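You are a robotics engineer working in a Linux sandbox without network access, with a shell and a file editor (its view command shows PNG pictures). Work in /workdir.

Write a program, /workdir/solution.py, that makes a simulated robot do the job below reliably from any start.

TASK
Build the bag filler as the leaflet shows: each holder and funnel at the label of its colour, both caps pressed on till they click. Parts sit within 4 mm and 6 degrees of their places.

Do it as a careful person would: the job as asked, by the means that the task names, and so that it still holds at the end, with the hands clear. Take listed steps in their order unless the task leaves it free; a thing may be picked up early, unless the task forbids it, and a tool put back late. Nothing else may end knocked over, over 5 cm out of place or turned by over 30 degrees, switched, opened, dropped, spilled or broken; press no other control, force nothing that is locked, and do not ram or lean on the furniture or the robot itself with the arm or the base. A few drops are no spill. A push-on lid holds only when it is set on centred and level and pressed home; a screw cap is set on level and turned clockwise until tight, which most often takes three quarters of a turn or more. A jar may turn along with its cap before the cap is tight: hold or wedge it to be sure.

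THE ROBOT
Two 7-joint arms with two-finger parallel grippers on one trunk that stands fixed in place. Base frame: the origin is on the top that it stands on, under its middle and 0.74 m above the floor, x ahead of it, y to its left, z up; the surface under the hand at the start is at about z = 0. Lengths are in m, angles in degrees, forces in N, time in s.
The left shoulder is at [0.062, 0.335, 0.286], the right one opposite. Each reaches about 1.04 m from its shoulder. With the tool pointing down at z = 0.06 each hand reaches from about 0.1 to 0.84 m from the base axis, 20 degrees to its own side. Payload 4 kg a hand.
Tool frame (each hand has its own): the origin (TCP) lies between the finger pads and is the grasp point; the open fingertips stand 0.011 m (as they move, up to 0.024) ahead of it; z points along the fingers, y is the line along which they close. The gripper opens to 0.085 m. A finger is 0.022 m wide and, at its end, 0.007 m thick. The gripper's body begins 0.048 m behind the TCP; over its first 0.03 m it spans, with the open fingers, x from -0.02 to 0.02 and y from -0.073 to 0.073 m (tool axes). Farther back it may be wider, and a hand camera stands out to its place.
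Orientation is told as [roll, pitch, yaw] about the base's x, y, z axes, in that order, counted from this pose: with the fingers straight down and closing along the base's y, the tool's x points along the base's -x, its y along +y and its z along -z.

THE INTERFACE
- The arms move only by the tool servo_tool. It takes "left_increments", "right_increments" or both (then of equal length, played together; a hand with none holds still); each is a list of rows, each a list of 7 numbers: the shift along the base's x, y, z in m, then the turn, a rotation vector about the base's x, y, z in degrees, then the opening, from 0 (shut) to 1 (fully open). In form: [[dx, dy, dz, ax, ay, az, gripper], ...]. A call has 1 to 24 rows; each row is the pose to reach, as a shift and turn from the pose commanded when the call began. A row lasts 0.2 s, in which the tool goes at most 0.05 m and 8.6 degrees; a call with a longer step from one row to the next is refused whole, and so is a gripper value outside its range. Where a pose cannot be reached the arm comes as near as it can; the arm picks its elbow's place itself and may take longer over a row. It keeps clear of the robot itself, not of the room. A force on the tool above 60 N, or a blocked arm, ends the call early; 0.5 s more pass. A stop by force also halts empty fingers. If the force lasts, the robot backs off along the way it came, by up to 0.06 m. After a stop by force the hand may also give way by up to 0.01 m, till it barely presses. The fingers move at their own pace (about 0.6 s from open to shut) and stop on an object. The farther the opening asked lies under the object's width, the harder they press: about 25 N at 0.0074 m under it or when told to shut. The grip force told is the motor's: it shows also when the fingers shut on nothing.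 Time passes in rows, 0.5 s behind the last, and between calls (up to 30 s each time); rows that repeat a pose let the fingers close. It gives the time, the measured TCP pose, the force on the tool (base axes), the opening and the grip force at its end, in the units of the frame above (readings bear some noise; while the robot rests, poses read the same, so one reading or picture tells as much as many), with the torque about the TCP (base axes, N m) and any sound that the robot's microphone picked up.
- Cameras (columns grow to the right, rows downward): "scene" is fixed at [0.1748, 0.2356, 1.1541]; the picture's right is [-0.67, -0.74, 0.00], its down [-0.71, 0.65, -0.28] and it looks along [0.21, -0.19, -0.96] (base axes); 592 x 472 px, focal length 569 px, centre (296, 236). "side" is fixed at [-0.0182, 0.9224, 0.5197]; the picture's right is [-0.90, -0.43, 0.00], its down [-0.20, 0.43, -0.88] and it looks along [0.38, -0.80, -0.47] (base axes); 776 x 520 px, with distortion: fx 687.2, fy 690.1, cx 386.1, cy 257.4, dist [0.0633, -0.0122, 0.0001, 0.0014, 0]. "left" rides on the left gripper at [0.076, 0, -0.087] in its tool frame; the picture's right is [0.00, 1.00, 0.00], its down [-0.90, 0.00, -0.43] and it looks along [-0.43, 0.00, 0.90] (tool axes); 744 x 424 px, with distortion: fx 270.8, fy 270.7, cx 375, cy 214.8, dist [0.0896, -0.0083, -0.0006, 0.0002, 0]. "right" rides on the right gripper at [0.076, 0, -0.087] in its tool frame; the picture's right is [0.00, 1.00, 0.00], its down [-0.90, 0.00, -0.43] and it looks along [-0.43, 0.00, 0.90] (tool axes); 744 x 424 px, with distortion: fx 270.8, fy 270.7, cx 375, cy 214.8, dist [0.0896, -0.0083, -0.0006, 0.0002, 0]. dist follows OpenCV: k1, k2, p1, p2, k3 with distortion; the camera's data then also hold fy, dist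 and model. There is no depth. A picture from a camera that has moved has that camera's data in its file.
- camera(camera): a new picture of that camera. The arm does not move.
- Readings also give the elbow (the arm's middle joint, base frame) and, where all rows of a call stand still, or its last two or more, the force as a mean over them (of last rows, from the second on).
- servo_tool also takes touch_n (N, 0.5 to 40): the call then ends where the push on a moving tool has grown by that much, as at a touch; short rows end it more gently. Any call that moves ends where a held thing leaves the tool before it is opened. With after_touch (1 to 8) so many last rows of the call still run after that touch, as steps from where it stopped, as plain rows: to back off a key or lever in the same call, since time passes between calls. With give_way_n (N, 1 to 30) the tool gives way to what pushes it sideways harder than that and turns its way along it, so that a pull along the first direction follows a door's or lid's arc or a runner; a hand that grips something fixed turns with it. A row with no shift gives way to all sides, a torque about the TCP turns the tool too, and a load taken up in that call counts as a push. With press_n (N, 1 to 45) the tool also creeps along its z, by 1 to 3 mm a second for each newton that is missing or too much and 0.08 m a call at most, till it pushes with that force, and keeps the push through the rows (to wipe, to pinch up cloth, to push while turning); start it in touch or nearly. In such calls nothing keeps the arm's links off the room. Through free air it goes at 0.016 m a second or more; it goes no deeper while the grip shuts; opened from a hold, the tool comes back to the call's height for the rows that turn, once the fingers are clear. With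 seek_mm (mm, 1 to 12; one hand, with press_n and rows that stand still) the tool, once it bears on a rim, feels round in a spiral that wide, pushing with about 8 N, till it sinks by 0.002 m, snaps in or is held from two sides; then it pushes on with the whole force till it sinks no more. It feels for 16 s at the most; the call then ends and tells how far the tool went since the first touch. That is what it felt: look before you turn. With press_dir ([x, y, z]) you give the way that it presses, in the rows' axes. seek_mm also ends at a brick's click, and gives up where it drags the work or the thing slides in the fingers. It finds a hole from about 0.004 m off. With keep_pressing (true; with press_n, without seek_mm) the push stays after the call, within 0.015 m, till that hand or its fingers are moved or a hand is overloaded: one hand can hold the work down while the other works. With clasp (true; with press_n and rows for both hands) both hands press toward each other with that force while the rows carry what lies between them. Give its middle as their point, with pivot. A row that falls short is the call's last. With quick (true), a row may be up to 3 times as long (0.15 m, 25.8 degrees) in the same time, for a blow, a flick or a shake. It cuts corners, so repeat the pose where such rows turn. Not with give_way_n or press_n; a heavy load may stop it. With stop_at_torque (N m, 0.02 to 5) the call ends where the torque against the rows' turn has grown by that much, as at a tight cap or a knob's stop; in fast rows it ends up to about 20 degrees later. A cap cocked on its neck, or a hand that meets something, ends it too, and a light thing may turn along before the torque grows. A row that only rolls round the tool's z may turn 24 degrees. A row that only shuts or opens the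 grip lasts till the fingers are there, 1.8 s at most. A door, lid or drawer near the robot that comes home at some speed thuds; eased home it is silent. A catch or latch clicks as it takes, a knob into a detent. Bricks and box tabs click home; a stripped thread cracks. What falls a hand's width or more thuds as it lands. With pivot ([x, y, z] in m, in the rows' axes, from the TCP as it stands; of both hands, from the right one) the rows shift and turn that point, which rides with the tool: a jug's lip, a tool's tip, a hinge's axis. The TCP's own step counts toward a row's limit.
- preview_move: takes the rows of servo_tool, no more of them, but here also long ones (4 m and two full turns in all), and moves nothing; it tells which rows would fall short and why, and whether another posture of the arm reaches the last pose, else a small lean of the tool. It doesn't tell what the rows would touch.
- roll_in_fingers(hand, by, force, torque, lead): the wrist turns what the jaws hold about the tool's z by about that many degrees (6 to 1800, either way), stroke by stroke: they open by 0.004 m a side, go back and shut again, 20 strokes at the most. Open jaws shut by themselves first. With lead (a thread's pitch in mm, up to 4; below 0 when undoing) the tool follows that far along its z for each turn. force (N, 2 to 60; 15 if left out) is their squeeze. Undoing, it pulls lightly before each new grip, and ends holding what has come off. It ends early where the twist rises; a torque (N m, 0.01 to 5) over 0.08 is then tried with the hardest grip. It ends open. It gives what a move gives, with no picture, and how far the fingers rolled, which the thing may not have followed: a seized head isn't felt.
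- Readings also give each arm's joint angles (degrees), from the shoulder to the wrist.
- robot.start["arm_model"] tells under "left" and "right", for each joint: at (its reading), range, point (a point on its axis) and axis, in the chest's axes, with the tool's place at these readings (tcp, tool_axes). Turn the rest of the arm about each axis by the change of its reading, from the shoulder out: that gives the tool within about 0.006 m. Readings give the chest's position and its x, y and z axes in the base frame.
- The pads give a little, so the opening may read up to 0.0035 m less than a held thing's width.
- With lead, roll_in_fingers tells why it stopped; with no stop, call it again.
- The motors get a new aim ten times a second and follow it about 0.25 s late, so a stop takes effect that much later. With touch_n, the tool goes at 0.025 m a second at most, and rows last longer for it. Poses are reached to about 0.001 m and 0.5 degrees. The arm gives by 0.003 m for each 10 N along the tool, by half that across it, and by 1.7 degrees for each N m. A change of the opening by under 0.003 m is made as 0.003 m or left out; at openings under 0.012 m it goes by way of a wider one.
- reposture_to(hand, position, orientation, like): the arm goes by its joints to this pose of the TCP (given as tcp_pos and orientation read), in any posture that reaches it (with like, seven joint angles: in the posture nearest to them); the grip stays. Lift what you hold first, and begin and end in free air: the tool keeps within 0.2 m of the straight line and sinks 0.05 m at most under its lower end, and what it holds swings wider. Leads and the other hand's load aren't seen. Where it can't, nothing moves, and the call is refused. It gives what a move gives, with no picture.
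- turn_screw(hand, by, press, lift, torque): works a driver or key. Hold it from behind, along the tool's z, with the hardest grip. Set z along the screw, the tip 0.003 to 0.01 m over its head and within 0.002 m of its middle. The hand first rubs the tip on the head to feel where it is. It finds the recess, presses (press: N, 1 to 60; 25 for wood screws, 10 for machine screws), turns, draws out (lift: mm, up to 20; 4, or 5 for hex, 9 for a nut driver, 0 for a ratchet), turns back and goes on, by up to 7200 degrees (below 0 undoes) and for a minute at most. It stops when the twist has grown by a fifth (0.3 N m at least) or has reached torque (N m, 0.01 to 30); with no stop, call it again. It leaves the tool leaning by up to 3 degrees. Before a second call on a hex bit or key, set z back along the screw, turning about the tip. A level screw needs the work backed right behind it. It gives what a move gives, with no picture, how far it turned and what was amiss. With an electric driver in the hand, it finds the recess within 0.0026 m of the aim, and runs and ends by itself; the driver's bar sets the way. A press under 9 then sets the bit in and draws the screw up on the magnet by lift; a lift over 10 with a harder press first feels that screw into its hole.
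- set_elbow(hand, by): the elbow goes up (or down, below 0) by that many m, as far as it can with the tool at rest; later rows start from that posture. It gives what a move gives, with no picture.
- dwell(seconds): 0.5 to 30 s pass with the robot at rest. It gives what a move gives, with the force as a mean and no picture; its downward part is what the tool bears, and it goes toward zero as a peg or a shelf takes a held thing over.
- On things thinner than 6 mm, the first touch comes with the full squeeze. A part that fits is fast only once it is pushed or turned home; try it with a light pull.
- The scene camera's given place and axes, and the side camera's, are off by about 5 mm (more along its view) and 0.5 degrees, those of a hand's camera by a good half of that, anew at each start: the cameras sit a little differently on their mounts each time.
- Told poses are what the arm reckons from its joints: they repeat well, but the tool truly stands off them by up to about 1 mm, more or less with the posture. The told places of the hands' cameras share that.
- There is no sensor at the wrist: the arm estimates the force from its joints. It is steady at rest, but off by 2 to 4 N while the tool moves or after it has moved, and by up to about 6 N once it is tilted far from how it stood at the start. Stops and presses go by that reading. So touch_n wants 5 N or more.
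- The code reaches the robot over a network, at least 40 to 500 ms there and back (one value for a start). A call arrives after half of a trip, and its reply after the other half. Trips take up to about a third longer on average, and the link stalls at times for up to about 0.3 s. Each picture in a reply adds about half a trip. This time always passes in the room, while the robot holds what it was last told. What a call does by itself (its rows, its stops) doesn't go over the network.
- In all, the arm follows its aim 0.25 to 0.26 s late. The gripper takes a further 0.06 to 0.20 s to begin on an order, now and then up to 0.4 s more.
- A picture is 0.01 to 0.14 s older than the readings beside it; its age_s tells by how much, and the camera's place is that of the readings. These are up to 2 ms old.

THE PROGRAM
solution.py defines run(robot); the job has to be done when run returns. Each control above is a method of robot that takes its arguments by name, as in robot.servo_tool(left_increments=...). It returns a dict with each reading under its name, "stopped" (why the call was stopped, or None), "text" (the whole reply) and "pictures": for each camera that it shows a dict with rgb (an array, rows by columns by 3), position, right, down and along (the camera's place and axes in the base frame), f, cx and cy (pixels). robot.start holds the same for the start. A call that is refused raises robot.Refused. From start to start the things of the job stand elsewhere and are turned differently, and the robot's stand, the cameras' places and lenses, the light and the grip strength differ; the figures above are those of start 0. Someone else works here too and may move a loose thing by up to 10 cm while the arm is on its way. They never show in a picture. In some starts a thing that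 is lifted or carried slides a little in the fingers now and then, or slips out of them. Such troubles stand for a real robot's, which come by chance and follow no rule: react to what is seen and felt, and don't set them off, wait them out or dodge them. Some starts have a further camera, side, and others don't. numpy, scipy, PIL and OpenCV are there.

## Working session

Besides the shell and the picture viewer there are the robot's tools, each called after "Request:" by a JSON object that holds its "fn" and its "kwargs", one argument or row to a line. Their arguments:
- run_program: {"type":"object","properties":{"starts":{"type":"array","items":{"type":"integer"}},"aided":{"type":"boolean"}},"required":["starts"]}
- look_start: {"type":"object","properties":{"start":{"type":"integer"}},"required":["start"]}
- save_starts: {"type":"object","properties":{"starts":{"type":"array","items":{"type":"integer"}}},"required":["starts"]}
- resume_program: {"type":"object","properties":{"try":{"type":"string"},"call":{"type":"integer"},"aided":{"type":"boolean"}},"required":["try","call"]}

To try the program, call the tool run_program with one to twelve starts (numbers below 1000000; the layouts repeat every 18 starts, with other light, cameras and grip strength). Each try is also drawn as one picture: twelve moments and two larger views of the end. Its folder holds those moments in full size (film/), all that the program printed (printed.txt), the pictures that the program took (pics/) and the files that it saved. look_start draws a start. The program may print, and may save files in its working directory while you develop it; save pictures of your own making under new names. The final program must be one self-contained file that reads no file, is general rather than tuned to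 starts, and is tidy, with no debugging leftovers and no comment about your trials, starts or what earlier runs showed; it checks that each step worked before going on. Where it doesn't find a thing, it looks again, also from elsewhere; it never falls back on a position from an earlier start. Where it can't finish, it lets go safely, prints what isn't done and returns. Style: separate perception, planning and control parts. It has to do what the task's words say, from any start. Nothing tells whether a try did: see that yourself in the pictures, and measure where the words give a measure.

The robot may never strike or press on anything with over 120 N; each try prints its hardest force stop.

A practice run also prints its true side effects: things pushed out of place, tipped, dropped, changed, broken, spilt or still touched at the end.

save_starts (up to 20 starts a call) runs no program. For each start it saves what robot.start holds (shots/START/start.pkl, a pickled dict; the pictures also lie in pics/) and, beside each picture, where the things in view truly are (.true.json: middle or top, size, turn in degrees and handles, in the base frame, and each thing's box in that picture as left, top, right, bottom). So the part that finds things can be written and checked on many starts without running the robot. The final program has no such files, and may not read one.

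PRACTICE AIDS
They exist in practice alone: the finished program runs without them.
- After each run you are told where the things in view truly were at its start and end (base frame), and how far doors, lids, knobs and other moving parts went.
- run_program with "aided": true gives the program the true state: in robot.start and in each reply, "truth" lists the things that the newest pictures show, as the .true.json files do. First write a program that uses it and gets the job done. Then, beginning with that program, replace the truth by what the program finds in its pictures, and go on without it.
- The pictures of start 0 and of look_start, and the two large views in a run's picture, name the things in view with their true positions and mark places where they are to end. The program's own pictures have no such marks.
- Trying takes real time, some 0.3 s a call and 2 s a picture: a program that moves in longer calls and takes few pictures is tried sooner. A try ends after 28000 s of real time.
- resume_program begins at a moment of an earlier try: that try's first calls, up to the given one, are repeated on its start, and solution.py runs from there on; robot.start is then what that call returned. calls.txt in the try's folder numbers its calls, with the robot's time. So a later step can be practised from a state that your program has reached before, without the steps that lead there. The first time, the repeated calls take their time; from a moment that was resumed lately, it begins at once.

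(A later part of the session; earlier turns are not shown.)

```bash
cd /workdir; cat src/70_job.py
```

```text
# ======================================================================================================
# Control: looking and getting about
# ======================================================================================================

SURVEY = {
    "right": [(0.42, -0.34, 180), (0.42, -0.14, 180), (0.42, 0.06, 180), (0.28, 0.02, 180), (0.28, -0.16, 180),
              (0.28, -0.36, 180), (0.33, -0.36, 90), (0.33, -0.2, 90), (0.33, -0.04, 90)],
    "left": [(0.42, 0.2, 180), (0.42, 0.45, 180), (0.42, 0.68, 180), (0.28, 0.7, 180), (0.28, 0.48, 180),
             (0.28, 0.24, 180), (0.33, 0.22, 270), (0.33, 0.4, 270), (0.33, 0.58, 270)]}
SURVEY_SHIFTS = ((0, 0, 0), (-0.04, -0.08, 35), (0.07, 0.08, -35))


class Scout:
    """Takes the hands through free air, and keeps the scene up to date from their cameras."""

    def __init__(self, robot):
        self.link = Link(robot)
        self.hands = {name: Hand(self.link, name) for name in HANDS}
        self.mounts = {name: np.eye(4) for name in HANDS}
        self.room = read_room([View(robot.start["pictures"][name], self.mounts[name], FULL_OPENING) for name in HANDS])
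        self.scene, self.survey_shifts = None, itertools.cycle(SURVEY_SHIFTS)

    def look(self, hand):
        picture = self.link.robot.camera(camera=hand.name)["pictures"][hand.name]
        return View(picture, self.mounts[hand.name], hand.opening)

    def space(self, hand, wary=False):
        """The hand's obstacles. When wary, they cover the whole table as high as a missing part may stand."""
        idle = self.hands[other_hand(hand.name)]
        solids = self.room.solids + idle.arm.solids(idle.posture)
        if self.scene is None:
            solids += self.room.unseen(UPRIGHT.shape.high[2]) + self.room.unseen_leaflet
        else:
            solids += solids_of(self.scene.things, rough_solids)
            if wary and self.scene.missing():
                solids += self.room.unseen(max(kind.shape.high[2] for kind, _ in self.scene.missing()))
        riders = gripper_spheres(hand.opening)
        return Space(hand.arm, solids, np.vstack([riders, load_spheres(hand.load)]) if hand.load else riders)

    def park(self, hand):
        return hand.travel(self.space(hand, wary=True), PARKED[hand.name])

    def alone(self, name):
        """That hand, with the other arm out of its way."""
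        hand, idle = self.hands[name], self.hands[other_hand(name)]
        if not self.park(idle):
            self.park(hand)
            self.park(idle)
        return hand

    def go(self, hand, goal, onward=()):
        if not hand.travel(self.space(hand), goal, onward):
            raise Setback(f"the {hand.name} arm found no way")

    def views_from(self, name, choices):
        """For each list of tool poses, a view from the first that the hand can get to."""
        hand, views = self.alone(name), []
        for poses in choices:
            space = self.space(hand, wary=True)
            free = sphere_gaps(space.solids, poses, space.riders) > TRAVEL_GAP
            if any(hand.travel(space, pose) for pose in itertools.compress(poses, free)):
                views.append(self.look(hand))
        return views

    def nearer_hand(self, place):
        return min(HANDS, key=lambda name: np.linalg.norm(self.hands[name].arm.shoulder - place))

    def views_of(self, target, distances, bearings=(-50, 50), name=None):
        """Views of a place from several sides, by default with the nearer hand. Bearing 0 looks out from its shoulder."""
        name = name or self.nearer_hand(target)
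        outward = heading(target - self.hands[name].arm.shoulder)
        return self.views_from(name, [viewpoints(target, distances, outward + bearing) for bearing in bearings])

    def survey(self):
        """Views of the whole table, each time from other places."""
        dx, dy, turned = next(self.survey_shifts)
        return [view for name, stations in SURVEY.items() for view in self.views_from(name, [
            [shift(x + dx, y + dy, z) @ turn(Z, yaw + turned) @ TOOL_DOWN for z in (0.21, 0.25, 0.29)]
            for x, y, yaw in stations])]

    def explore(self):
        """Finds the room, the base and all parts, and the cameras' true mounts."""
        views, mounts = [], list(self.mounts.values())
        for attempt in range(len(SURVEY_SHIFTS)):
            views += self.survey()
            self.room = read_room(views)
            base = self.scene.base if self.scene else find_base(views)
            if base:
                calibrate(base, views, mounts)
                self.scene = Scene(self.room, base, views)
                self.scene.revise(views, anyhow=attempt > 0)
                if not self.scene.missing():
                    break
        if self.scene is None:
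            raise Setback("the base is nowhere to be seen")
        near = [view for name in HANDS for view in self.views_of(base.middle, (0.2, 0.24, 0.28), (-80, 0, 80), name)]
        calibrate(base, views + near, mounts, (0.006, 0.002))
        self.scene.refit(views + near)

    def search(self, place=None):
        """Looks round the place, if there is one, and then all over the table while something is missing."""
        views = []
        if place is not None:
            views = self.views_of(place * [1, 1, 0], (0.25, 0.29, 0.33, 0.38), (-75, 0, 75))
            self.scene.revise(views)
        for _ in range(2):
            if self.scene.missing() or self.scene.base.doubted:
                views += self.survey()
                self.scene.revise(views)

    def inspect(self, thing):
        """Has a close look, from all round, at how a loose thing rests."""
        views, first = [], self.nearer_hand(thing.middle)
        for name in (first, other_hand(first)):
            if len(views) < 3:
                views += self.views_of(thing.middle, (0.16, 0.19, 0.23, 0.28), (-130, -45, 45, 130), name)
        if not self.scene.identify(thing, views):
            raise Setback(f"the {thing.kind.name} is no longer where it was", thing.middle)


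# ======================================================================================================
# Control: taking and setting parts
# ======================================================================================================

SQUEEZE, TOUCH, ENTRY_HEIGHT = 0.008, 6.0, 0.006


class Fitter:
    """Carries out transfers, and checks each part of them."""

    def __init__(self, scout):
        self.scout, self.scene = scout, scout.scene

    def carry_out(self, transfer):
        hand = self.scout.alone(transfer.taking.hand)
        self.take(hand, transfer.taking)
        self.put(hand, transfer.setting, transfer.slot)

    def take(self, hand, stance):
        thing = stance.thing
        self.scout.go(hand, stance.hover, [stance.tool, stance.above])
        hand.set_opening(stance.opening)
        view = self.scout.look(hand)
        self._expect(thing, self.scene.still_has(thing, view, 0.006), "is not as it was seen before")
        self._mind_neighbours(thing, view)
        hand.move(stance.hover)
        try:
            self._grasp(hand, stance)
        except Setback:
            self._let_go(hand, stance)
            raise
        hand.move(stance.above)

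    def _grasp(self, hand, stance):
        thing, width = stance.thing, stance.grip.width
        hand.feel(stance.tool, 0.005, TOUCH)
        self._expect(thing, hand.is_at(stance.tool, 0.003), "can't be reached with the fingers")
        self._expect(thing, self.scene.still_has(thing, self.scout.look(hand), 0.003), "isn't between the fingers")
        hand.set_opening(max(width - SQUEEZE, 0))
        self._expect(thing, -0.0045 < hand.opening - width < 0.003, "has not been gripped properly")
        x, _, z = carry(inverse(stance.tool), hand.pose[:3, 3])
        self._expect(thing, not hand.feel(shift(z=0.012) @ hand.aim, 0.004, 2 * TOUCH) or hand.opening < width - 0.0055,
                     "doesn't come free")
        self.scene.loose.remove(thing)
        grip = Grip(stance.grip.tool @ shift(x, 0, z), width)
        hand.load = Load(thing, grip, replace(stance, grip=grip, thing=thing.at(thing.pose)))

    @staticmethod
    def _expect(thing, condition, otherwise):
        if not condition:
            thing.doubted = True
            raise Setback(f"the {thing.kind.name} {otherwise}")

    def _mind_neighbours(self, thing, view):
        """Makes sure that the loose things round about are still where they were."""
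        for other in self.scene.loose:
            if other is not thing and np.linalg.norm(other.middle - thing.middle) < 0.2:
                self._expect(other, not self.scene.is_gone(other, [view]), "near by seems to have been moved")

    def _let_go(self, hand, stance):
        hand.load = None
        hand.set_opening(stance.opening)
        clear = hand.aim @ shift(z=-stance.back)
        if hand.feel(hand.aim @ shift(z=-0.02), 0.005, 2 * TOUCH):
            hand.set_opening(min(stance.opening + 0.008, FULL_OPENING))
        hand.move(clear)

    def _lined_up(self, hand, stance, slot):
        """The stance, set right for how the load sits in the fingers and, given a slot, for where that is."""
        view, load = self.scout.look(hand), hand.load
        downs = [-Z, -hand.pose[:3, :3] @ load.origin.tool[2, :3]]
        held = seen_in_hand(load.thing.at(hand.pose @ inverse(load.origin.grip.tool)), view,
                            downs[:1 + (angle_between(*downs) > 10)])
        grip = load.grip = Grip(inverse(held.pose) @ hand.pose, load.grip.width)
        goal = self.scene.locate(slot, view, held) if slot else stance.thing
        if goal is None:
            raise Setback(f"the place for the {slot.name} is not where it was", stance.thing.middle)
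        lined = replace(stance, grip=grip, thing=goal)
        dx, dy, dz = lined.tool[:3, 3] - stance.tool[:3, 3]
        if np.hypot(dx, dy) < 0.006 and dz > -0.008 and apart(lined.tool, stance.tool)[1] < 5:
            return lined
        fresh = Planner(self.scene).setting(hand.name, grip, goal)
        if fresh is None:
            raise Setback(f"the {goal.kind.name} has moved too far in the fingers")
        hand.move(shift(z=max(fresh.above[2, 3] - hand.aim[2, 3], 0.005)) @ hand.aim)
        self.scout.go(hand, fresh.above, [fresh.tool, fresh.hover])
        return fresh

    def put(self, hand, stance, slot=None):
        thing, sighted = hand.load.thing, slot
        if slot and slot.kind is DECK:
            if not any(hand.travel(self.scout.space(hand), stance.above @ shift(y=aside)) for aside in (0.07, -0.07)):
                raise Setback("the base can't be seen past the deck")
            stance, sighted = self._lined_up(hand, stance, slot), None
        self.scout.go(hand, stance.above, [stance.tool, stance.hover])
        stance = self._lined_up(hand, stance, sighted)
        if slot:
            stance = self._insert(hand, stance, slot, sighted)
        else:
            self._lower(hand, stance, 0)
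        self._release(hand, stance, stance.thing.pose)
        if slot:
            self.confirm(hand, thing, slot)
        else:
            thing.doubted = not self.scene.still_has(thing, self.scout.look(hand), 0.006)

    def _release(self, hand, stance, pose):
        """Lets go of the load, which stays at that pose but is doubted till it has been seen there."""
        thing = hand.load.thing
        thing.pose, thing.examined, thing.doubted = pose, False, True
        self.scene.loose.append(thing)
        self._let_go(hand, stance)

    @staticmethod
    def _lower(hand, stance, depth):
        """Lowers the load till it rests on something; how far above its goal that is."""
        hand.move(shift(z=depth + ENTRY_HEIGHT) @ stance.tool)
        hand.feel(shift(z=-0.01) @ stance.tool, 0.002, TOUCH)
        return hand.pose[2, 3] - stance.tool[2, 3]

    def _insert(self, hand, stance, slot, sighted):
        """Lowers the load into the slot; where it lands on the rim, the hand feels round for the way in."""
        for spiral in (3, 5, 5):
            hand.move(shift(z=slot.depth + ENTRY_HEIGHT) @ stance.tool)
            stance = self._lined_up(hand, stance, sighted)
            if self._lower(hand, stance, slot.depth) > SEATED_METRES:
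                hand.press(9, seek_mm=spiral)
            if hand.pose[2, 3] - stance.tool[2, 3] < min(slot.depth / 2, 0.008):
                return stance
            hand.feel(shift(z=stance.tool[2, 3] + slot.depth + ENTRY_HEIGHT - hand.aim[2, 3]) @ hand.aim, 0.004, 2 * TOUCH)
        raise Setback(f"the {slot.name} would not go in")

    def confirm(self, hand, thing, slot):
        """Sees that the thing sits in the slot."""
        self._expect(thing, self.scene.sits_in(thing, slot, self.scout.look(hand)), "doesn't sit right in its place")
        self.seat(thing, slot, [hand.name, other_hand(hand.name)])

    def seat(self, thing, slot, names):
        """Counts the thing as in its place; a cap only once one of the hands has pressed it home."""
        if slot.short:
            planner, cap = Planner(self.scene, [thing]), thing.at(levelled(thing.pose))
            stance = next(filter(None, (planner.setting(name, FINGERTIPS_ON_CAP, cap, 10) for name in names)), None)
            self._expect(thing, stance and self._press_home(stance, self.scene.part_in(slot)), "would not click on")
        self.scene.seat(thing, slot)

    def _press_home(self, stance, seated):
        """Presses on a cap with the shut fingertips; whether it clicked, or is home already."""
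        hand = self.scout.alone(stance.hand)
        self.scout.go(hand, stance.hover, [stance.tool])
        hand.set_opening(0)
        hand.move(shift(z=0.008) @ stance.tool)
        hand.snapped = False
        hand.feel(shift(z=-0.008) @ stance.tool, 0.002, TOUCH)
        for newtons in (24, 40):
            if not hand.snapped:
                hand.press(newtons)
        height = hand.pose[2, 3] - (seated.pose @ FINGERTIPS_ON_CAP.tool)[2, 3]
        hand.move(stance.hover)
        return hand.snapped or abs(height) < 0.002

    def unload(self, hand):
        """Sets what the hand holds back where it was taken, or else at a free spot, or else down as it is."""
        load, planner = hand.load, Planner(self.scene)
        hand.feel(shift(z=0.03) @ hand.aim, 0.005, 2 * TOUCH)
        places = itertools.chain([load.origin.thing], planner.rests(load.thing, hand.name))
        stance = next(filter(None, (planner.setting(hand.name, load.grip, place) for place in places)), None)
        with contextlib.suppress(Setback):
            if stance:
                self.put(hand, stance)
        if hand.load:
            hand.travel(self.scout.space(hand), shift(z=0.03) @ load.origin.above)
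            hand.feel(shift(z=-hand.aim[2, 3]) @ hand.aim, 0.005, TOUCH)
            self._release(hand, load.origin, hand.pose @ inverse(load.grip.tool))


# ======================================================================================================
# Control: the job
# ======================================================================================================

MOST_TRIES_A_PART = 10


class Job:
    """Fills the slots step by step, and after a setback goes on from what the cameras then show."""

    def __init__(self, robot):
        self.scout = Scout(robot)

    def advance(self, chance):
        """Takes the job one step on: a closer look where one is needed, then one part into its slot or towards it."""
        scene, fitter = self.scout.scene, Fitter(self.scout)
        for thing in list(scene.loose):
            slots = [slot for slot in scene.open_slots() if slot.takes(thing)]
            odd = slots and thing.pose[2, 2] < 0.995 or any(scene.is_in(thing, slot) for slot in slots)
            if thing.doubted or odd and not thing.examined:
                self.scout.inspect(thing)
        for thing, slot in itertools.product(scene.loose, scene.open_slots()):
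            if scene.is_in(thing, slot):
                return fitter.seat(thing, slot, HANDS)
        transfer = next_transfer(scene, chance)
        if transfer is None:
            raise Setback(f"no way was found to bring the {scene.open_slots()[0].name} to its place")
        return fitter.carry_out(transfer)

    def recover(self, setback):
        for hand in self.scout.hands.values():
            if hand.load:
                Fitter(self.scout).unload(hand)
        self.scout.search(setback.place)

    def build(self):
        self.scout.explore()
        scene, setback, tries, most_seated = self.scout.scene, None, 0, 0
        while scene.open_slots() and tries < MOST_TRIES_A_PART:
            try:
                if setback:
                    self.recover(setback)
                self.advance(np.random.default_rng(tries) if tries > 2 else None)
                setback = None
            except Setback as error:
                print(f"Setback: {error}.")
                setback = error
            tries = 0 if len(scene.seated) > most_seated else tries + 1
            most_seated = max(most_seated, len(scene.seated))

    def finish(self):
        for hand in self.scout.hands.values():
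            self.scout.park(hand)
        scene = self.scout.scene
        undone = [slot.name for slot in scene.slots if slot not in scene.seated] if scene else ["all parts"]
        print(f"Not in place: {', '.join(undone)}." if undone else "The bag filler is built.")


def run(robot):
    job = Job(robot)
    try:
        job.build()
    except Setback as setback:
        print(f"Giving up: {setback}.")
    job.finish()
```

```bash
cd /workdir; cat src/00_head.py src/10_shapes.py src/12_things.py src/20_view.py
```

```text
"""Builds the bag filler: holders, uprights, deck, caps, funnels and stoppers, in the leaflet's order.

The file has five parts: geometry, the models of the things, perception (pictures -> poses),
planning (poses -> grasps and arm paths) and control (the moves, their checks and the job itself).
Lengths are in m, angles in degrees, and a pose is a 4 x 4 matrix in the robot's base frame.
"""
import contextlib
import itertools
from collections import Counter
from dataclasses import dataclass, replace
from functools import cache, cached_property
from operator import attrgetter, itemgetter

import cv2
import numpy as np
from scipy import ndimage
from scipy.linalg import block_diag
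from scipy.sparse import csr_matrix
from scipy.sparse.csgraph import dijkstra
from scipy.spatial.transform import Rotation
from scipy.special import softmax

# ======================================================================================================
# Geometry
# ======================================================================================================

X, Y, Z = np.eye(3)


def shift(x=0.0, y=0.0, z=0.0):
    pose = np.eye(4)
    pose[:3, 3] = x, y, z
    return pose


def turn(axis, degrees):
    pose = np.eye(4)
    pose[:3, :3] = Rotation.from_rotvec(np.asarray(axis, float) * np.radians(degrees)).as_matrix()
    return pose


def frame(x_axis, y_axis, z_axis, origin):
    pose = np.eye(4)
    pose[:3] = np.column_stack([x_axis, y_axis, z_axis, origin])
    return pose


def inverse(pose):
    result = np.eye(4)
    result[:3, :3] = pose[:3, :3].T
    result[:3, 3] = -pose[:3, :3].T @ pose[:3, 3]
    return result


def carry(pose, points):
    """Points given in the pose's frame, in the frame outside."""
    return np.asarray(points) @ pose[:3, :3].T + pose[:3, 3]


def unit(vectors):
    return vectors / np.maximum(np.linalg.norm(vectors, axis=-1, keepdims=True), 1e-12)


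def nudged(pose, step):
    """The pose shifted by step[:3] and turned about its own origin by step[3:] (radians, outer axes)."""
    result = pose.copy()
    result[:3, :3] = Rotation.from_rotvec(step[3:]).as_matrix() @ pose[:3, :3]
    result[:3, 3] += step[:3]
    return result


def step_between(start, end):
    """The step for which nudged(start, step) is end."""
    return np.r_[end[:3, 3] - start[:3, 3], Rotation.from_matrix(end[:3, :3] @ start[:3, :3].T).as_rotvec()]


def angle_between(a, b):
    return np.degrees(np.arccos(np.clip(unit(a) @ unit(b), -1, 1)))


def apart(a, b):
    """How far two poses lie apart, in m and in degrees."""
    step = step_between(a, b)
    return np.linalg.norm(step[:3]), np.degrees(np.linalg.norm(step[3:]))


def are_near(a, b, metres, degrees):
    return bool(np.all(np.less(apart(a, b), (metres, degrees))))


def levelled(pose):
    """The pose with its z upright."""
    return nudged(pose, np.r_[0, 0, 0, unit(np.cross(pose[:3, 2], Z)) * np.radians(angle_between(pose[:3, 2], Z))])


def heading(direction):
    return np.degrees(np.arctan2(direction[1], direction[0]))


def level_direction(degrees):
    return np.array([np.cos(np.radians(degrees)), np.sin(np.radians(degrees)), 0.0])


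@dataclass
class Solid:
    """A box with rounded upright corners; with corners as large as it is wide, a cylinder."""
    pose: np.ndarray
    half: tuple
    corner: float = 0.0

    def moved(self, pose):
        return Solid(pose @ self.pose, self.half, self.corner)


def box(xs, ys, zs):
    spans = np.array([xs, ys, zs], float)
    return Solid(shift(*spans.mean(1)), tuple(np.ptp(spans, axis=1) / 2))


def cylinder(radius, zs, x=0.0, y=0.0):
    return Solid(shift(x, y, np.mean(zs)), (radius, radius, np.ptp(zs) / 2), radius)


def distance_to(solids, points, reach=0.12):
    """Signed distance from each point to the nearest solid; at most reach."""
    flat = points.reshape(-1, 3)
    nearest = np.full(len(flat), reach)
    low, high = flat.min(0) - reach, flat.max(0) + reach
    for solid in solids:
        axes, middle = solid.pose[:3, :3], solid.pose[:3, 3]
        extent = np.abs(axes) @ solid.half
        if (middle + extent < low).any() or (middle - extent > high).any():
            continue
        x, y, z = np.abs(axes.T @ (flat - middle).T) - np.array(solid.half)[:, None]
        x, y = x + solid.corner, y + solid.corner
        side = np.hypot(np.maximum(x, 0), np.maximum(y, 0)) + np.minimum(np.maximum(x, y), 0) - solid.corner
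        gap = np.hypot(np.maximum(side, 0), np.maximum(z, 0)) + np.minimum(np.maximum(side, z), 0)
        np.minimum(nearest, gap, out=nearest)
    return nearest.reshape(points.shape[:-1])


# ======================================================================================================
# Models: shapes
# ======================================================================================================

class Loft:
    """A body through a stack of rounded rectangles, given in mm as height, half length, half width, corner."""

    def __init__(self, rings, x=0.0, y=0.0):
        self.rings, self.middle = np.array(rings, float) / 1000, np.array([x, y, 0]) / 1000

    def depth(self, points):
        """About how far inside the points lie; below zero outside."""
        x, y, z = np.moveaxis(points - self.middle, -1, 0)
        heights = self.rings[:, 0]
        half_x, half_y, corner = (np.interp(z, heights, column) for column in self.rings.T[1:])
        x, y = np.abs(x) - half_x + corner, np.abs(y) - half_y + corner
        side = np.hypot(np.maximum(x, 0), np.maximum(y, 0)) + np.minimum(np.maximum(x, y), 0) - corner
        return np.minimum(-side, np.minimum(z - heights[0], heights[-1] - z))

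    def mesh(self):
        """Corner points by ring and by turn, closed at both ends, and the normals of the faces between them."""
        count = 48 if self.rings[:, 3].any() else 4
        angles = (np.arange(count) + 0.5) * 2 * np.pi / count
        outward = np.column_stack([np.cos(angles), np.sin(angles)])
        rings = np.vstack([self.rings[0] * [1, 0, 0, 0], self.rings, self.rings[-1] * [1, 0, 0, 0]])[:, None]
        flat = np.sign(outward) * (rings[..., 1:3] - rings[..., 3:]) + outward * rings[..., 3:]
        corners = np.dstack([flat, np.broadcast_to(rings[..., 0], flat.shape[:2])]) + self.middle
        turned = np.roll(corners, -1, axis=1)
        return corners, unit(np.cross(turned[1:] - corners[:-1], corners[1:] - turned[:-1]))


def turned_loft(profile, x=0.0, y=0.0):
    """A round body from pairs of height and radius."""
    return Loft([(z, radius, radius, radius) for z, radius in profile], x, y)


def slab(length, width, zs, corner=0.0, x=0.0, y=0.0):
    return Loft([(z, length / 2, width / 2, corner) for z in zs], x, y)


class Shape:
    """Bodies, less their hollows, with printed patches on them; and the edges that a picture may show."""

    def __init__(self, bodies, hollows=(), patches=(), spacing=0.0015):
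        self.bodies, self.hollows = bodies, hollows
        self.corners = np.vstack([body.mesh()[0].reshape(-1, 3) for body in bodies])
        self.low, self.high = self.corners.min(0), self.corners.max(0)
        self.middle = (self.low + self.high) / 2
        edges = [self._edges(loft) for loft in (*bodies, *hollows)] + [self._outline(patch) for patch in patches]
        starts, ends, first, second, printed = map(np.concatenate, zip(*edges))
        counts = np.ceil(np.linalg.norm(ends - starts, axis=1) / spacing - 1e-6).astype(int)
        counts[((first * second).sum(1) > 0.9999) & ~printed] = 0
        which = np.repeat(np.arange(len(counts)), counts)
        shares = (np.arange(len(which)) - (np.cumsum(counts) - counts)[which] + 0.5) / counts[which]
        self.points = starts[which] + shares[:, None] * (ends - starts)[which]
        self.tangents, self.faces = unit(ends - starts)[which], np.stack([first[which], second[which]])
        self.printed, self.creased = printed[which], (self.faces[0] * self.faces[1]).sum(1) < 0.6
        scattered = np.random.default_rng(0).uniform(self.low, self.high, (2000, 3))
        self.core = scattered[self.depth(scattered) > 0.001][:40]

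    def _edges(self, loft):
        corners, normals = loft.mesh()
        if loft in self.hollows:
            mouths = self.depth(corners[[0, -1], 0] + [-0.0004 * Z, 0.0004 * Z]) < 0
            normals[[0, -1]] *= np.where(mouths, -1, 1)[:, None, None]
            normals = -normals
        around = corners[1:-1], np.roll(corners, -1, axis=1)[1:-1], normals[:-1], normals[1:]
        upward = corners[:-1], corners[1:], np.roll(normals, 1, axis=1), normals
        columns = [np.vstack([a.reshape(-1, 3), b.reshape(-1, 3)]) for a, b in zip(around, upward)]
        return *columns, np.zeros(len(columns[0]), bool)

    @staticmethod
    def _outline(patch):
        ring = patch.mesh()[0][1]
        up = np.tile(Z, (len(ring), 1))
        return ring, np.roll(ring, -1, axis=0), up, up, np.ones(len(ring), bool)

    def depth(self, points):
        inside = np.max([body.depth(points) for body in self.bodies], axis=0)
        for hollow in self.hollows:
            inside = np.minimum(inside, -hollow.depth(points))
        return inside

    def resting(self, tipped):
        """The pose in which the shape, turned so, lies on the plane z = 0 with its middle over the origin."""
        x, y, _ = carry(tipped, self.middle)
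        return shift(-x, -y, -carry(tipped, self.corners)[:, 2].min()) @ tipped

    def hides(self, eye, points, margin=0.00015, steps=40):
        """Which of the points the shape hides from the eye; all in the shape's own frame."""
        rays = eye - points
        bounds = (np.array([self.low, self.high])[:, None] - points) / np.where(rays == 0, 1e-9, rays)
        enter, leave = np.maximum(bounds.min(0).max(1), 0), np.minimum(bounds.max(0).min(1), 1)
        hidden = enter < leave
        shares = np.linspace(enter[hidden], leave[hidden], steps + 1)[1:, :, None]
        hidden[hidden] = (self.depth(points[hidden] + shares * rays[hidden]) > margin).any(0)
        return hidden

    def edges_from(self, eye):
        """The edge points that face the eye, as indices, and which of them are rims with a gap behind."""
        facing = ((eye - self.points) * self.faces).sum(2) > 0
        rim = facing[0] != facing[1]
        chosen = np.flatnonzero(rim | (facing[0] & (self.creased | self.printed)))
        return chosen, rim[chosen] | self.printed[chosen]


# ======================================================================================================
# Models: the things of the job (sizes in mm, each about the middle of its underside)
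# ======================================================================================================

COLOURS = ("red", "yellow", "green")
STATIONS, ENDS = (-80, 0, 80), (-138, 138)
BOARD_TOP = 0.008


@dataclass(eq=False)
class Kind:
    """A kind of thing. It looks the same again after period degrees about its own axis, where 0 means round.
    Tips are the ways it can rest, upright first; seen_at are heights at which it then shows its material.
    Flips are the turns about its y axis after which it has much the same outline."""
    name: str
    shape: Shape
    period: int
    tips: tuple = (np.eye(4),)
    seen_at: tuple = ()
    flips: tuple = ()

    @property
    def may_lean(self):
        return self.shape.high[2] < 0.06


LABELS = [slab(66, 22, (26, 26), x=x, y=-36) for x in STATIONS]
BASE = Kind("base", Shape(
    [slab(320, 104, (2, 26), 5)],
    [slab(53.5, 37.5, (18, 26), x=x) for x in STATIONS] + [slab(12.7, 40.8, (2, 26), x=x) for x in ENDS],
    LABELS, spacing=0.002), 360)
HOLDER = Kind("holder", Shape(
    [Loft([(0, 23.7, 15.8, 1.3), (2, 25.7, 17.85, 3.3), (51.4, 25.7, 17.85, 3.3), (52, 25.1, 17.25, 2.7)])],
    [slab(46.4, 30.7, (3, 52), 2.8)]),
    180, (np.eye(4), turn(X, 90), turn(Y, 90), turn(X, 180)), (0.035, 0.02), (90, 180, 270))
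UPRIGHT = Kind("upright", Shape(
    [Loft([(0, 4.6, 18.6, 0), (1.5, 5.85, 19.8, 0), (20, 5.85, 19.8, 0), (20, 5.85, 28.6, 0), (117.8, 5.85, 28.6, 0)]),
     turned_loft([(117.8, 4.85), (137.5, 4.85), (140, 3.5)])]),
    180, (np.eye(4), turn(Y, 90), turn(X, 90)), (0.08, 0.015))
DECK = Kind("deck", Shape(
    [slab(308, 58, (0, 10), 6)],
    [turned_loft([(0, 18.7), (10, 18.7)], x) for x in STATIONS] + [turned_loft([(0, 5.6), (10, 5.6)], x) for x in ENDS],
    spacing=0.002), 180)
CAP = Kind("cap", Shape(
    [turned_loft([(0, 11.3), (16.1, 11.3), (17.5, 9.9), (19, 6.2)])], [turned_loft([(0, 5.2), (13, 5.2)])],
    spacing=0.001), 0, (np.eye(4), turn(Y, 88), turn(Y, 180)), (0.016, 0.034), (180,))
FUNNEL = Kind("funnel", Shape(
    [turned_loft([(0, 14), (30.5, 14), (36.5, 18), (44, 18), (44, 23), (66, 29), (84, 29)])],
    [turned_loft([(0, 11), (44, 11), (47, 11.7), (47, 19.6), (66, 26.4), (84, 26.4)])]),
    0, (np.eye(4), turn(Y, 77), turn(Y, 180)), (0.07, 0.03))
STOPPER = Kind("stopper", Shape(
    [turned_loft([(0, 8), (4, 10.2), (16, 10.2), (16, 15.5), (18, 15.5), (23, 4), (58, 4), (58, 7), (60, 8.9),
                  (77, 8.9), (78, 8)])], spacing=0.001),
    0, (np.eye(4), turn(Y, 96.5), turn(Y, 180)), (0.078, 0.025, 0.012))
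FUNNEL_BOARD = Kind("funnel board", Shape(
    [slab(270, 320, (0, 8))] + [turned_loft([(8, 15), (20, 15)], x, -12) for x in (-88, 0, 88)]
    + [turned_loft([(8, 9.5), (25, 9.5)], x, 95) for x in (-88, 0, 88)],
    [turned_loft([(8, 11), (20, 11)], x, -12) for x in (-88, 0, 88)], spacing=0.003), 360)
FRAME_BOARD = Kind("frame board", Shape(
    [slab(270, 320, (0, 8))] + [slab(6, 36, (8, 22), x=x + side, y=70) for x in (-95, -20) for side in (-9.5, 9.5)]
    + [slab(72, 8, (8, 16), x=85, y=y) for y in (-115, 115)], spacing=0.003), 360)
BOARDS = FUNNEL_BOARD, FRAME_BOARD
LEAFLET = Kind("leaflet", Shape([slab(420, 324, (0, 4))], spacing=0.004), 360, (turn(X, 54),))

# ======================================================================================================
# Perception: pictures
# ======================================================================================================

DIRECTIONS = 8
MATERIALS = (*COLOURS, "brown", "black", "white")
PALM_SPHERES = [(0.006, y, -0.068, 0.013) for y in (-0.024, -0.012, 0, 0.012, 0.024)]


class View:
    """A picture of a hand's camera. The mount is that camera's error of place, shared by all its pictures."""

    def __init__(self, picture, mount, opening):
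        self.rgb = np.asarray(picture["rgb"], np.uint8)
        axes = Rotation.from_matrix(np.column_stack([picture[name] for name in ("right", "down", "along")]))
        self.told, self.mount = frame(*axes.as_matrix().T, picture["position"]), mount
        self.focal = np.array([picture["f"], picture.get("fy", picture["f"])])
        self.centre = np.array([picture["cx"], picture["cy"]])
        self.lens = picture.get("dist", np.zeros(5))
        self.tool = self.told @ inverse(CAMERA_MOUNT)
        spheres = gripper_spheres(opening)
        self.gripper = np.vstack([spheres[spheres[:, 2] > -0.088], PALM_SPHERES])

    @property
    def pose(self):
        return self.told @ self.mount

    @property
    def eye(self):
        return self.pose[:3, 3]

    @cached_property
    def colours(self):
        return self.rgb.astype(np.float32)

    def shades(self):
        """Logarithms of the colours over the colour of the table, so that light and cast count little."""
        pixels = self.colours[::4, ::4][self.open_pixels[::4, ::4] > 0] + 5
        tints = np.ptp(np.log(pixels), axis=1)
        pixels = pixels[(tints < np.quantile(tints, 0.3) + 0.05)]
        white = np.median(pixels[pixels.sum(1) >= np.median(pixels.sum(1))], axis=0)
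        return np.log(self.colours / white + 0.04)

    @cached_property
    def layers(self):
        """Maps, from 0 to 255, of the edges in each direction and of each material."""
        shades = self.shades()
        edges = edge_maps(shades)
        maps = [*edges, *material_maps(shades, edges.max(0))]
        return (255 * np.array(maps) * self.open_pixels).astype(np.uint8)

    def project(self, points):
        """Pixel places (column, row) of points; far off the picture for those that the camera cannot face."""
        x, y, depth = np.moveaxis(carry(inverse(self.pose), points), -1, 0)
        ahead = depth > 0.55 * np.hypot(x, y)
        depth = np.where(ahead, depth, 1.0)
        x, y = np.where(ahead, x / depth, -2.0), np.where(ahead, y / depth, -2.0)
        k1, k2, p1, p2, k3 = self.lens
        square = x * x + y * y
        radial = 1 + square * (k1 + square * (k2 + square * k3))
        return np.stack([x * radial + 2 * p1 * x * y + p2 * (square + 2 * x * x),
                         y * radial + p1 * (square + 2 * y * y) + 2 * p2 * x * y], -1) * self.focal + self.centre

    def framed(self, pixels, border=4):
        return ((pixels > border) & (pixels < np.array(self.rgb.shape[1::-1]) - 1 - border)).all(-1)

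    def past_gripper(self, points, margin=0.002):
        """Which points the hand's own fingers leave in sight."""
        rays, middles = points.reshape(-1, 3) - self.eye, carry(self.tool, self.gripper[:, :3]) - self.eye
        lengths = np.linalg.norm(rays, axis=1, keepdims=True)
        along = rays / lengths @ middles.T
        depth = (self.gripper[:, 3] + margin) ** 2 - (middles ** 2).sum(1) + along ** 2
        hidden = (depth > 0) & (along - np.sqrt(np.maximum(depth, 0)) < lengths)
        return ~hidden.any(1).reshape(points.shape[:-1])

    @cached_property
    def open_pixels(self):
        """A mask of the pixels that look past the gripper."""
        rows, columns = self.rgb.shape[:2]
        pixels = np.stack(np.meshgrid(np.arange(1.5, columns, 4), np.arange(1.5, rows, 4)), -1)
        rays = cv2.undistortPoints(((pixels - self.centre) / self.focal).reshape(-1, 1, 2), np.eye(3), self.lens)
        far = carry(self.pose, np.insert(rays[:, 0], 2, 1.0, axis=1)).reshape(*pixels.shape[:2], 3)
        mask = cv2.resize(self.past_gripper(far).astype(np.uint8), (columns, rows), interpolation=cv2.INTER_NEAREST)
        return cv2.erode(mask, np.ones((5, 5)), borderValue=0)

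    def lookup(self, image, points):
        """The image's values where the points show, and whether they show at all."""
        pixels = self.project(points)
        return sample(image, pixels), sample(self.open_pixels, pixels) > 0

    def material_at(self, material, points):
        values, shown = self.lookup(self.layers[DIRECTIONS + MATERIALS.index(material)], points)
        return values / 255, shown


def ramp(values, zero, one):
    return np.clip((values - zero) / (one - zero), 0, 1)


def material_maps(shades, edges):
    """How much each pixel looks like each of the materials."""
    red, green, blue = cv2.split(cv2.GaussianBlur(shades, (0, 0), 0.8))
    warm, sallow, light = red - green, green - blue, np.maximum(red, green)
    grey = ramp(np.hypot(warm, 0.6 * sallow), 0.15, 0.07)
    reds, yellows = ramp(warm - 0.5 * sallow, 0.25, 0.42), ramp(sallow - warm, 0.3, 0.55) * ramp(warm, 0, 0.12)
    browns = ramp(light, -0.45, -0.8) * ramp(warm, 0.18, 0.28) * (1 - reds) * (1 - yellows)
    whites = grey * ramp(light, -0.9, -0.55) * ramp(cv2.GaussianBlur(edges, (0, 0), 3), 0.03, 0.25)
    return reds, yellows, ramp(warm, -0.06, -0.2) * ramp(sallow, 0.05, 0.2), browns, grey * ramp(light, -0.6, -1), whites


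def edge_maps(shades):
    """For each direction across an edge, how clearly such an edge runs at or next to each pixel."""
    smooth = cv2.GaussianBlur(np.logaddexp(shades, np.float32(-2)), (0, 0), 0.9)
    across, down = (cv2.Sobel(smooth, -1, dx, 1 - dx, scale=1 / 8) for dx in (1, 0))
    total, even, skew = (cv2.GaussianBlur(cv2.transform(product, np.ones((1, 3))), (0, 0), 0.9) for product in (
        across ** 2 + down ** 2, across ** 2 - down ** 2, 2 * across * down))
    strength = np.sqrt(np.hypot(even, skew))
    ridge = np.maximum(strength - cv2.GaussianBlur(strength, (0, 0), 2.5), 0) ** 2
    clear = ridge / (ridge + 0.012 ** 2)
    angles = 2 * np.pi * np.arange(DIRECTIONS, dtype=np.float32) / DIRECTIONS
    aligned = [np.maximum(even * np.cos(angle) + skew * np.sin(angle), 0) / (total + 1e-9) for angle in angles]
    return np.array([cv2.GaussianBlur(cv2.dilate(clear * share ** 2, np.ones((3, 3))), (0, 0), 1) for share in aligned])


def direction_of(normals):
    """Which of the edge maps holds edges with these normals (column, row)."""
    return np.round(np.arctan2(normals[..., 1], normals[..., 0]) / np.pi * DIRECTIONS).astype(int) % DIRECTIONS


def sample(image, pixels):
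    """The image's values at pixel places of any shape; zero outside."""
    flat = pixels.reshape(-1, 2).astype(np.float32)
    padded = np.resize(flat, (len(flat) // 512 + 1, 512, 2))
    values = cv2.remap(image, padded, None, cv2.INTER_LINEAR).reshape(-1, *image.shape[2:])
    return values[:len(flat)].reshape(pixels.shape[:-1] + image.shape[2:])


def ground_grid(xs, ys, z=0.0):
    return np.stack(np.broadcast_arrays(xs[:, None], ys[None], z), -1)


def find_wall(views, outward, span):
    """How far out the table meets a wall: a long straight step from light to dark. None if none shows."""
    offsets, along = np.arange(*span, 0.003), np.arange(-0.9, 0.9, 0.01)
    points = offsets[:, None, None] * outward + along[:, None] * np.cross(Z, outward)
    support = np.zeros((len(offsets) - 9, len(along)), bool)
    for view in views:
        shades, shown = view.lookup(view.shades(), points)
        runs = np.lib.stride_tricks.sliding_window_view(np.where(shown, shades.mean(-1), np.nan), 10, axis=0)
        step = runs[..., :4].min(-1) - runs[..., 6:].max(-1)
        support |= (step > 0.1) & (np.ptp(runs[..., :4], axis=-1) < step) & (np.ptp(shades[:-9], axis=-1) < 0.3)
    lengths = ndimage.uniform_filter1d(support.sum(1) * 0.01, 3)
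    return offsets[np.argmax(lengths)] + 0.0135 if lengths.max() > 0.1 else None
```

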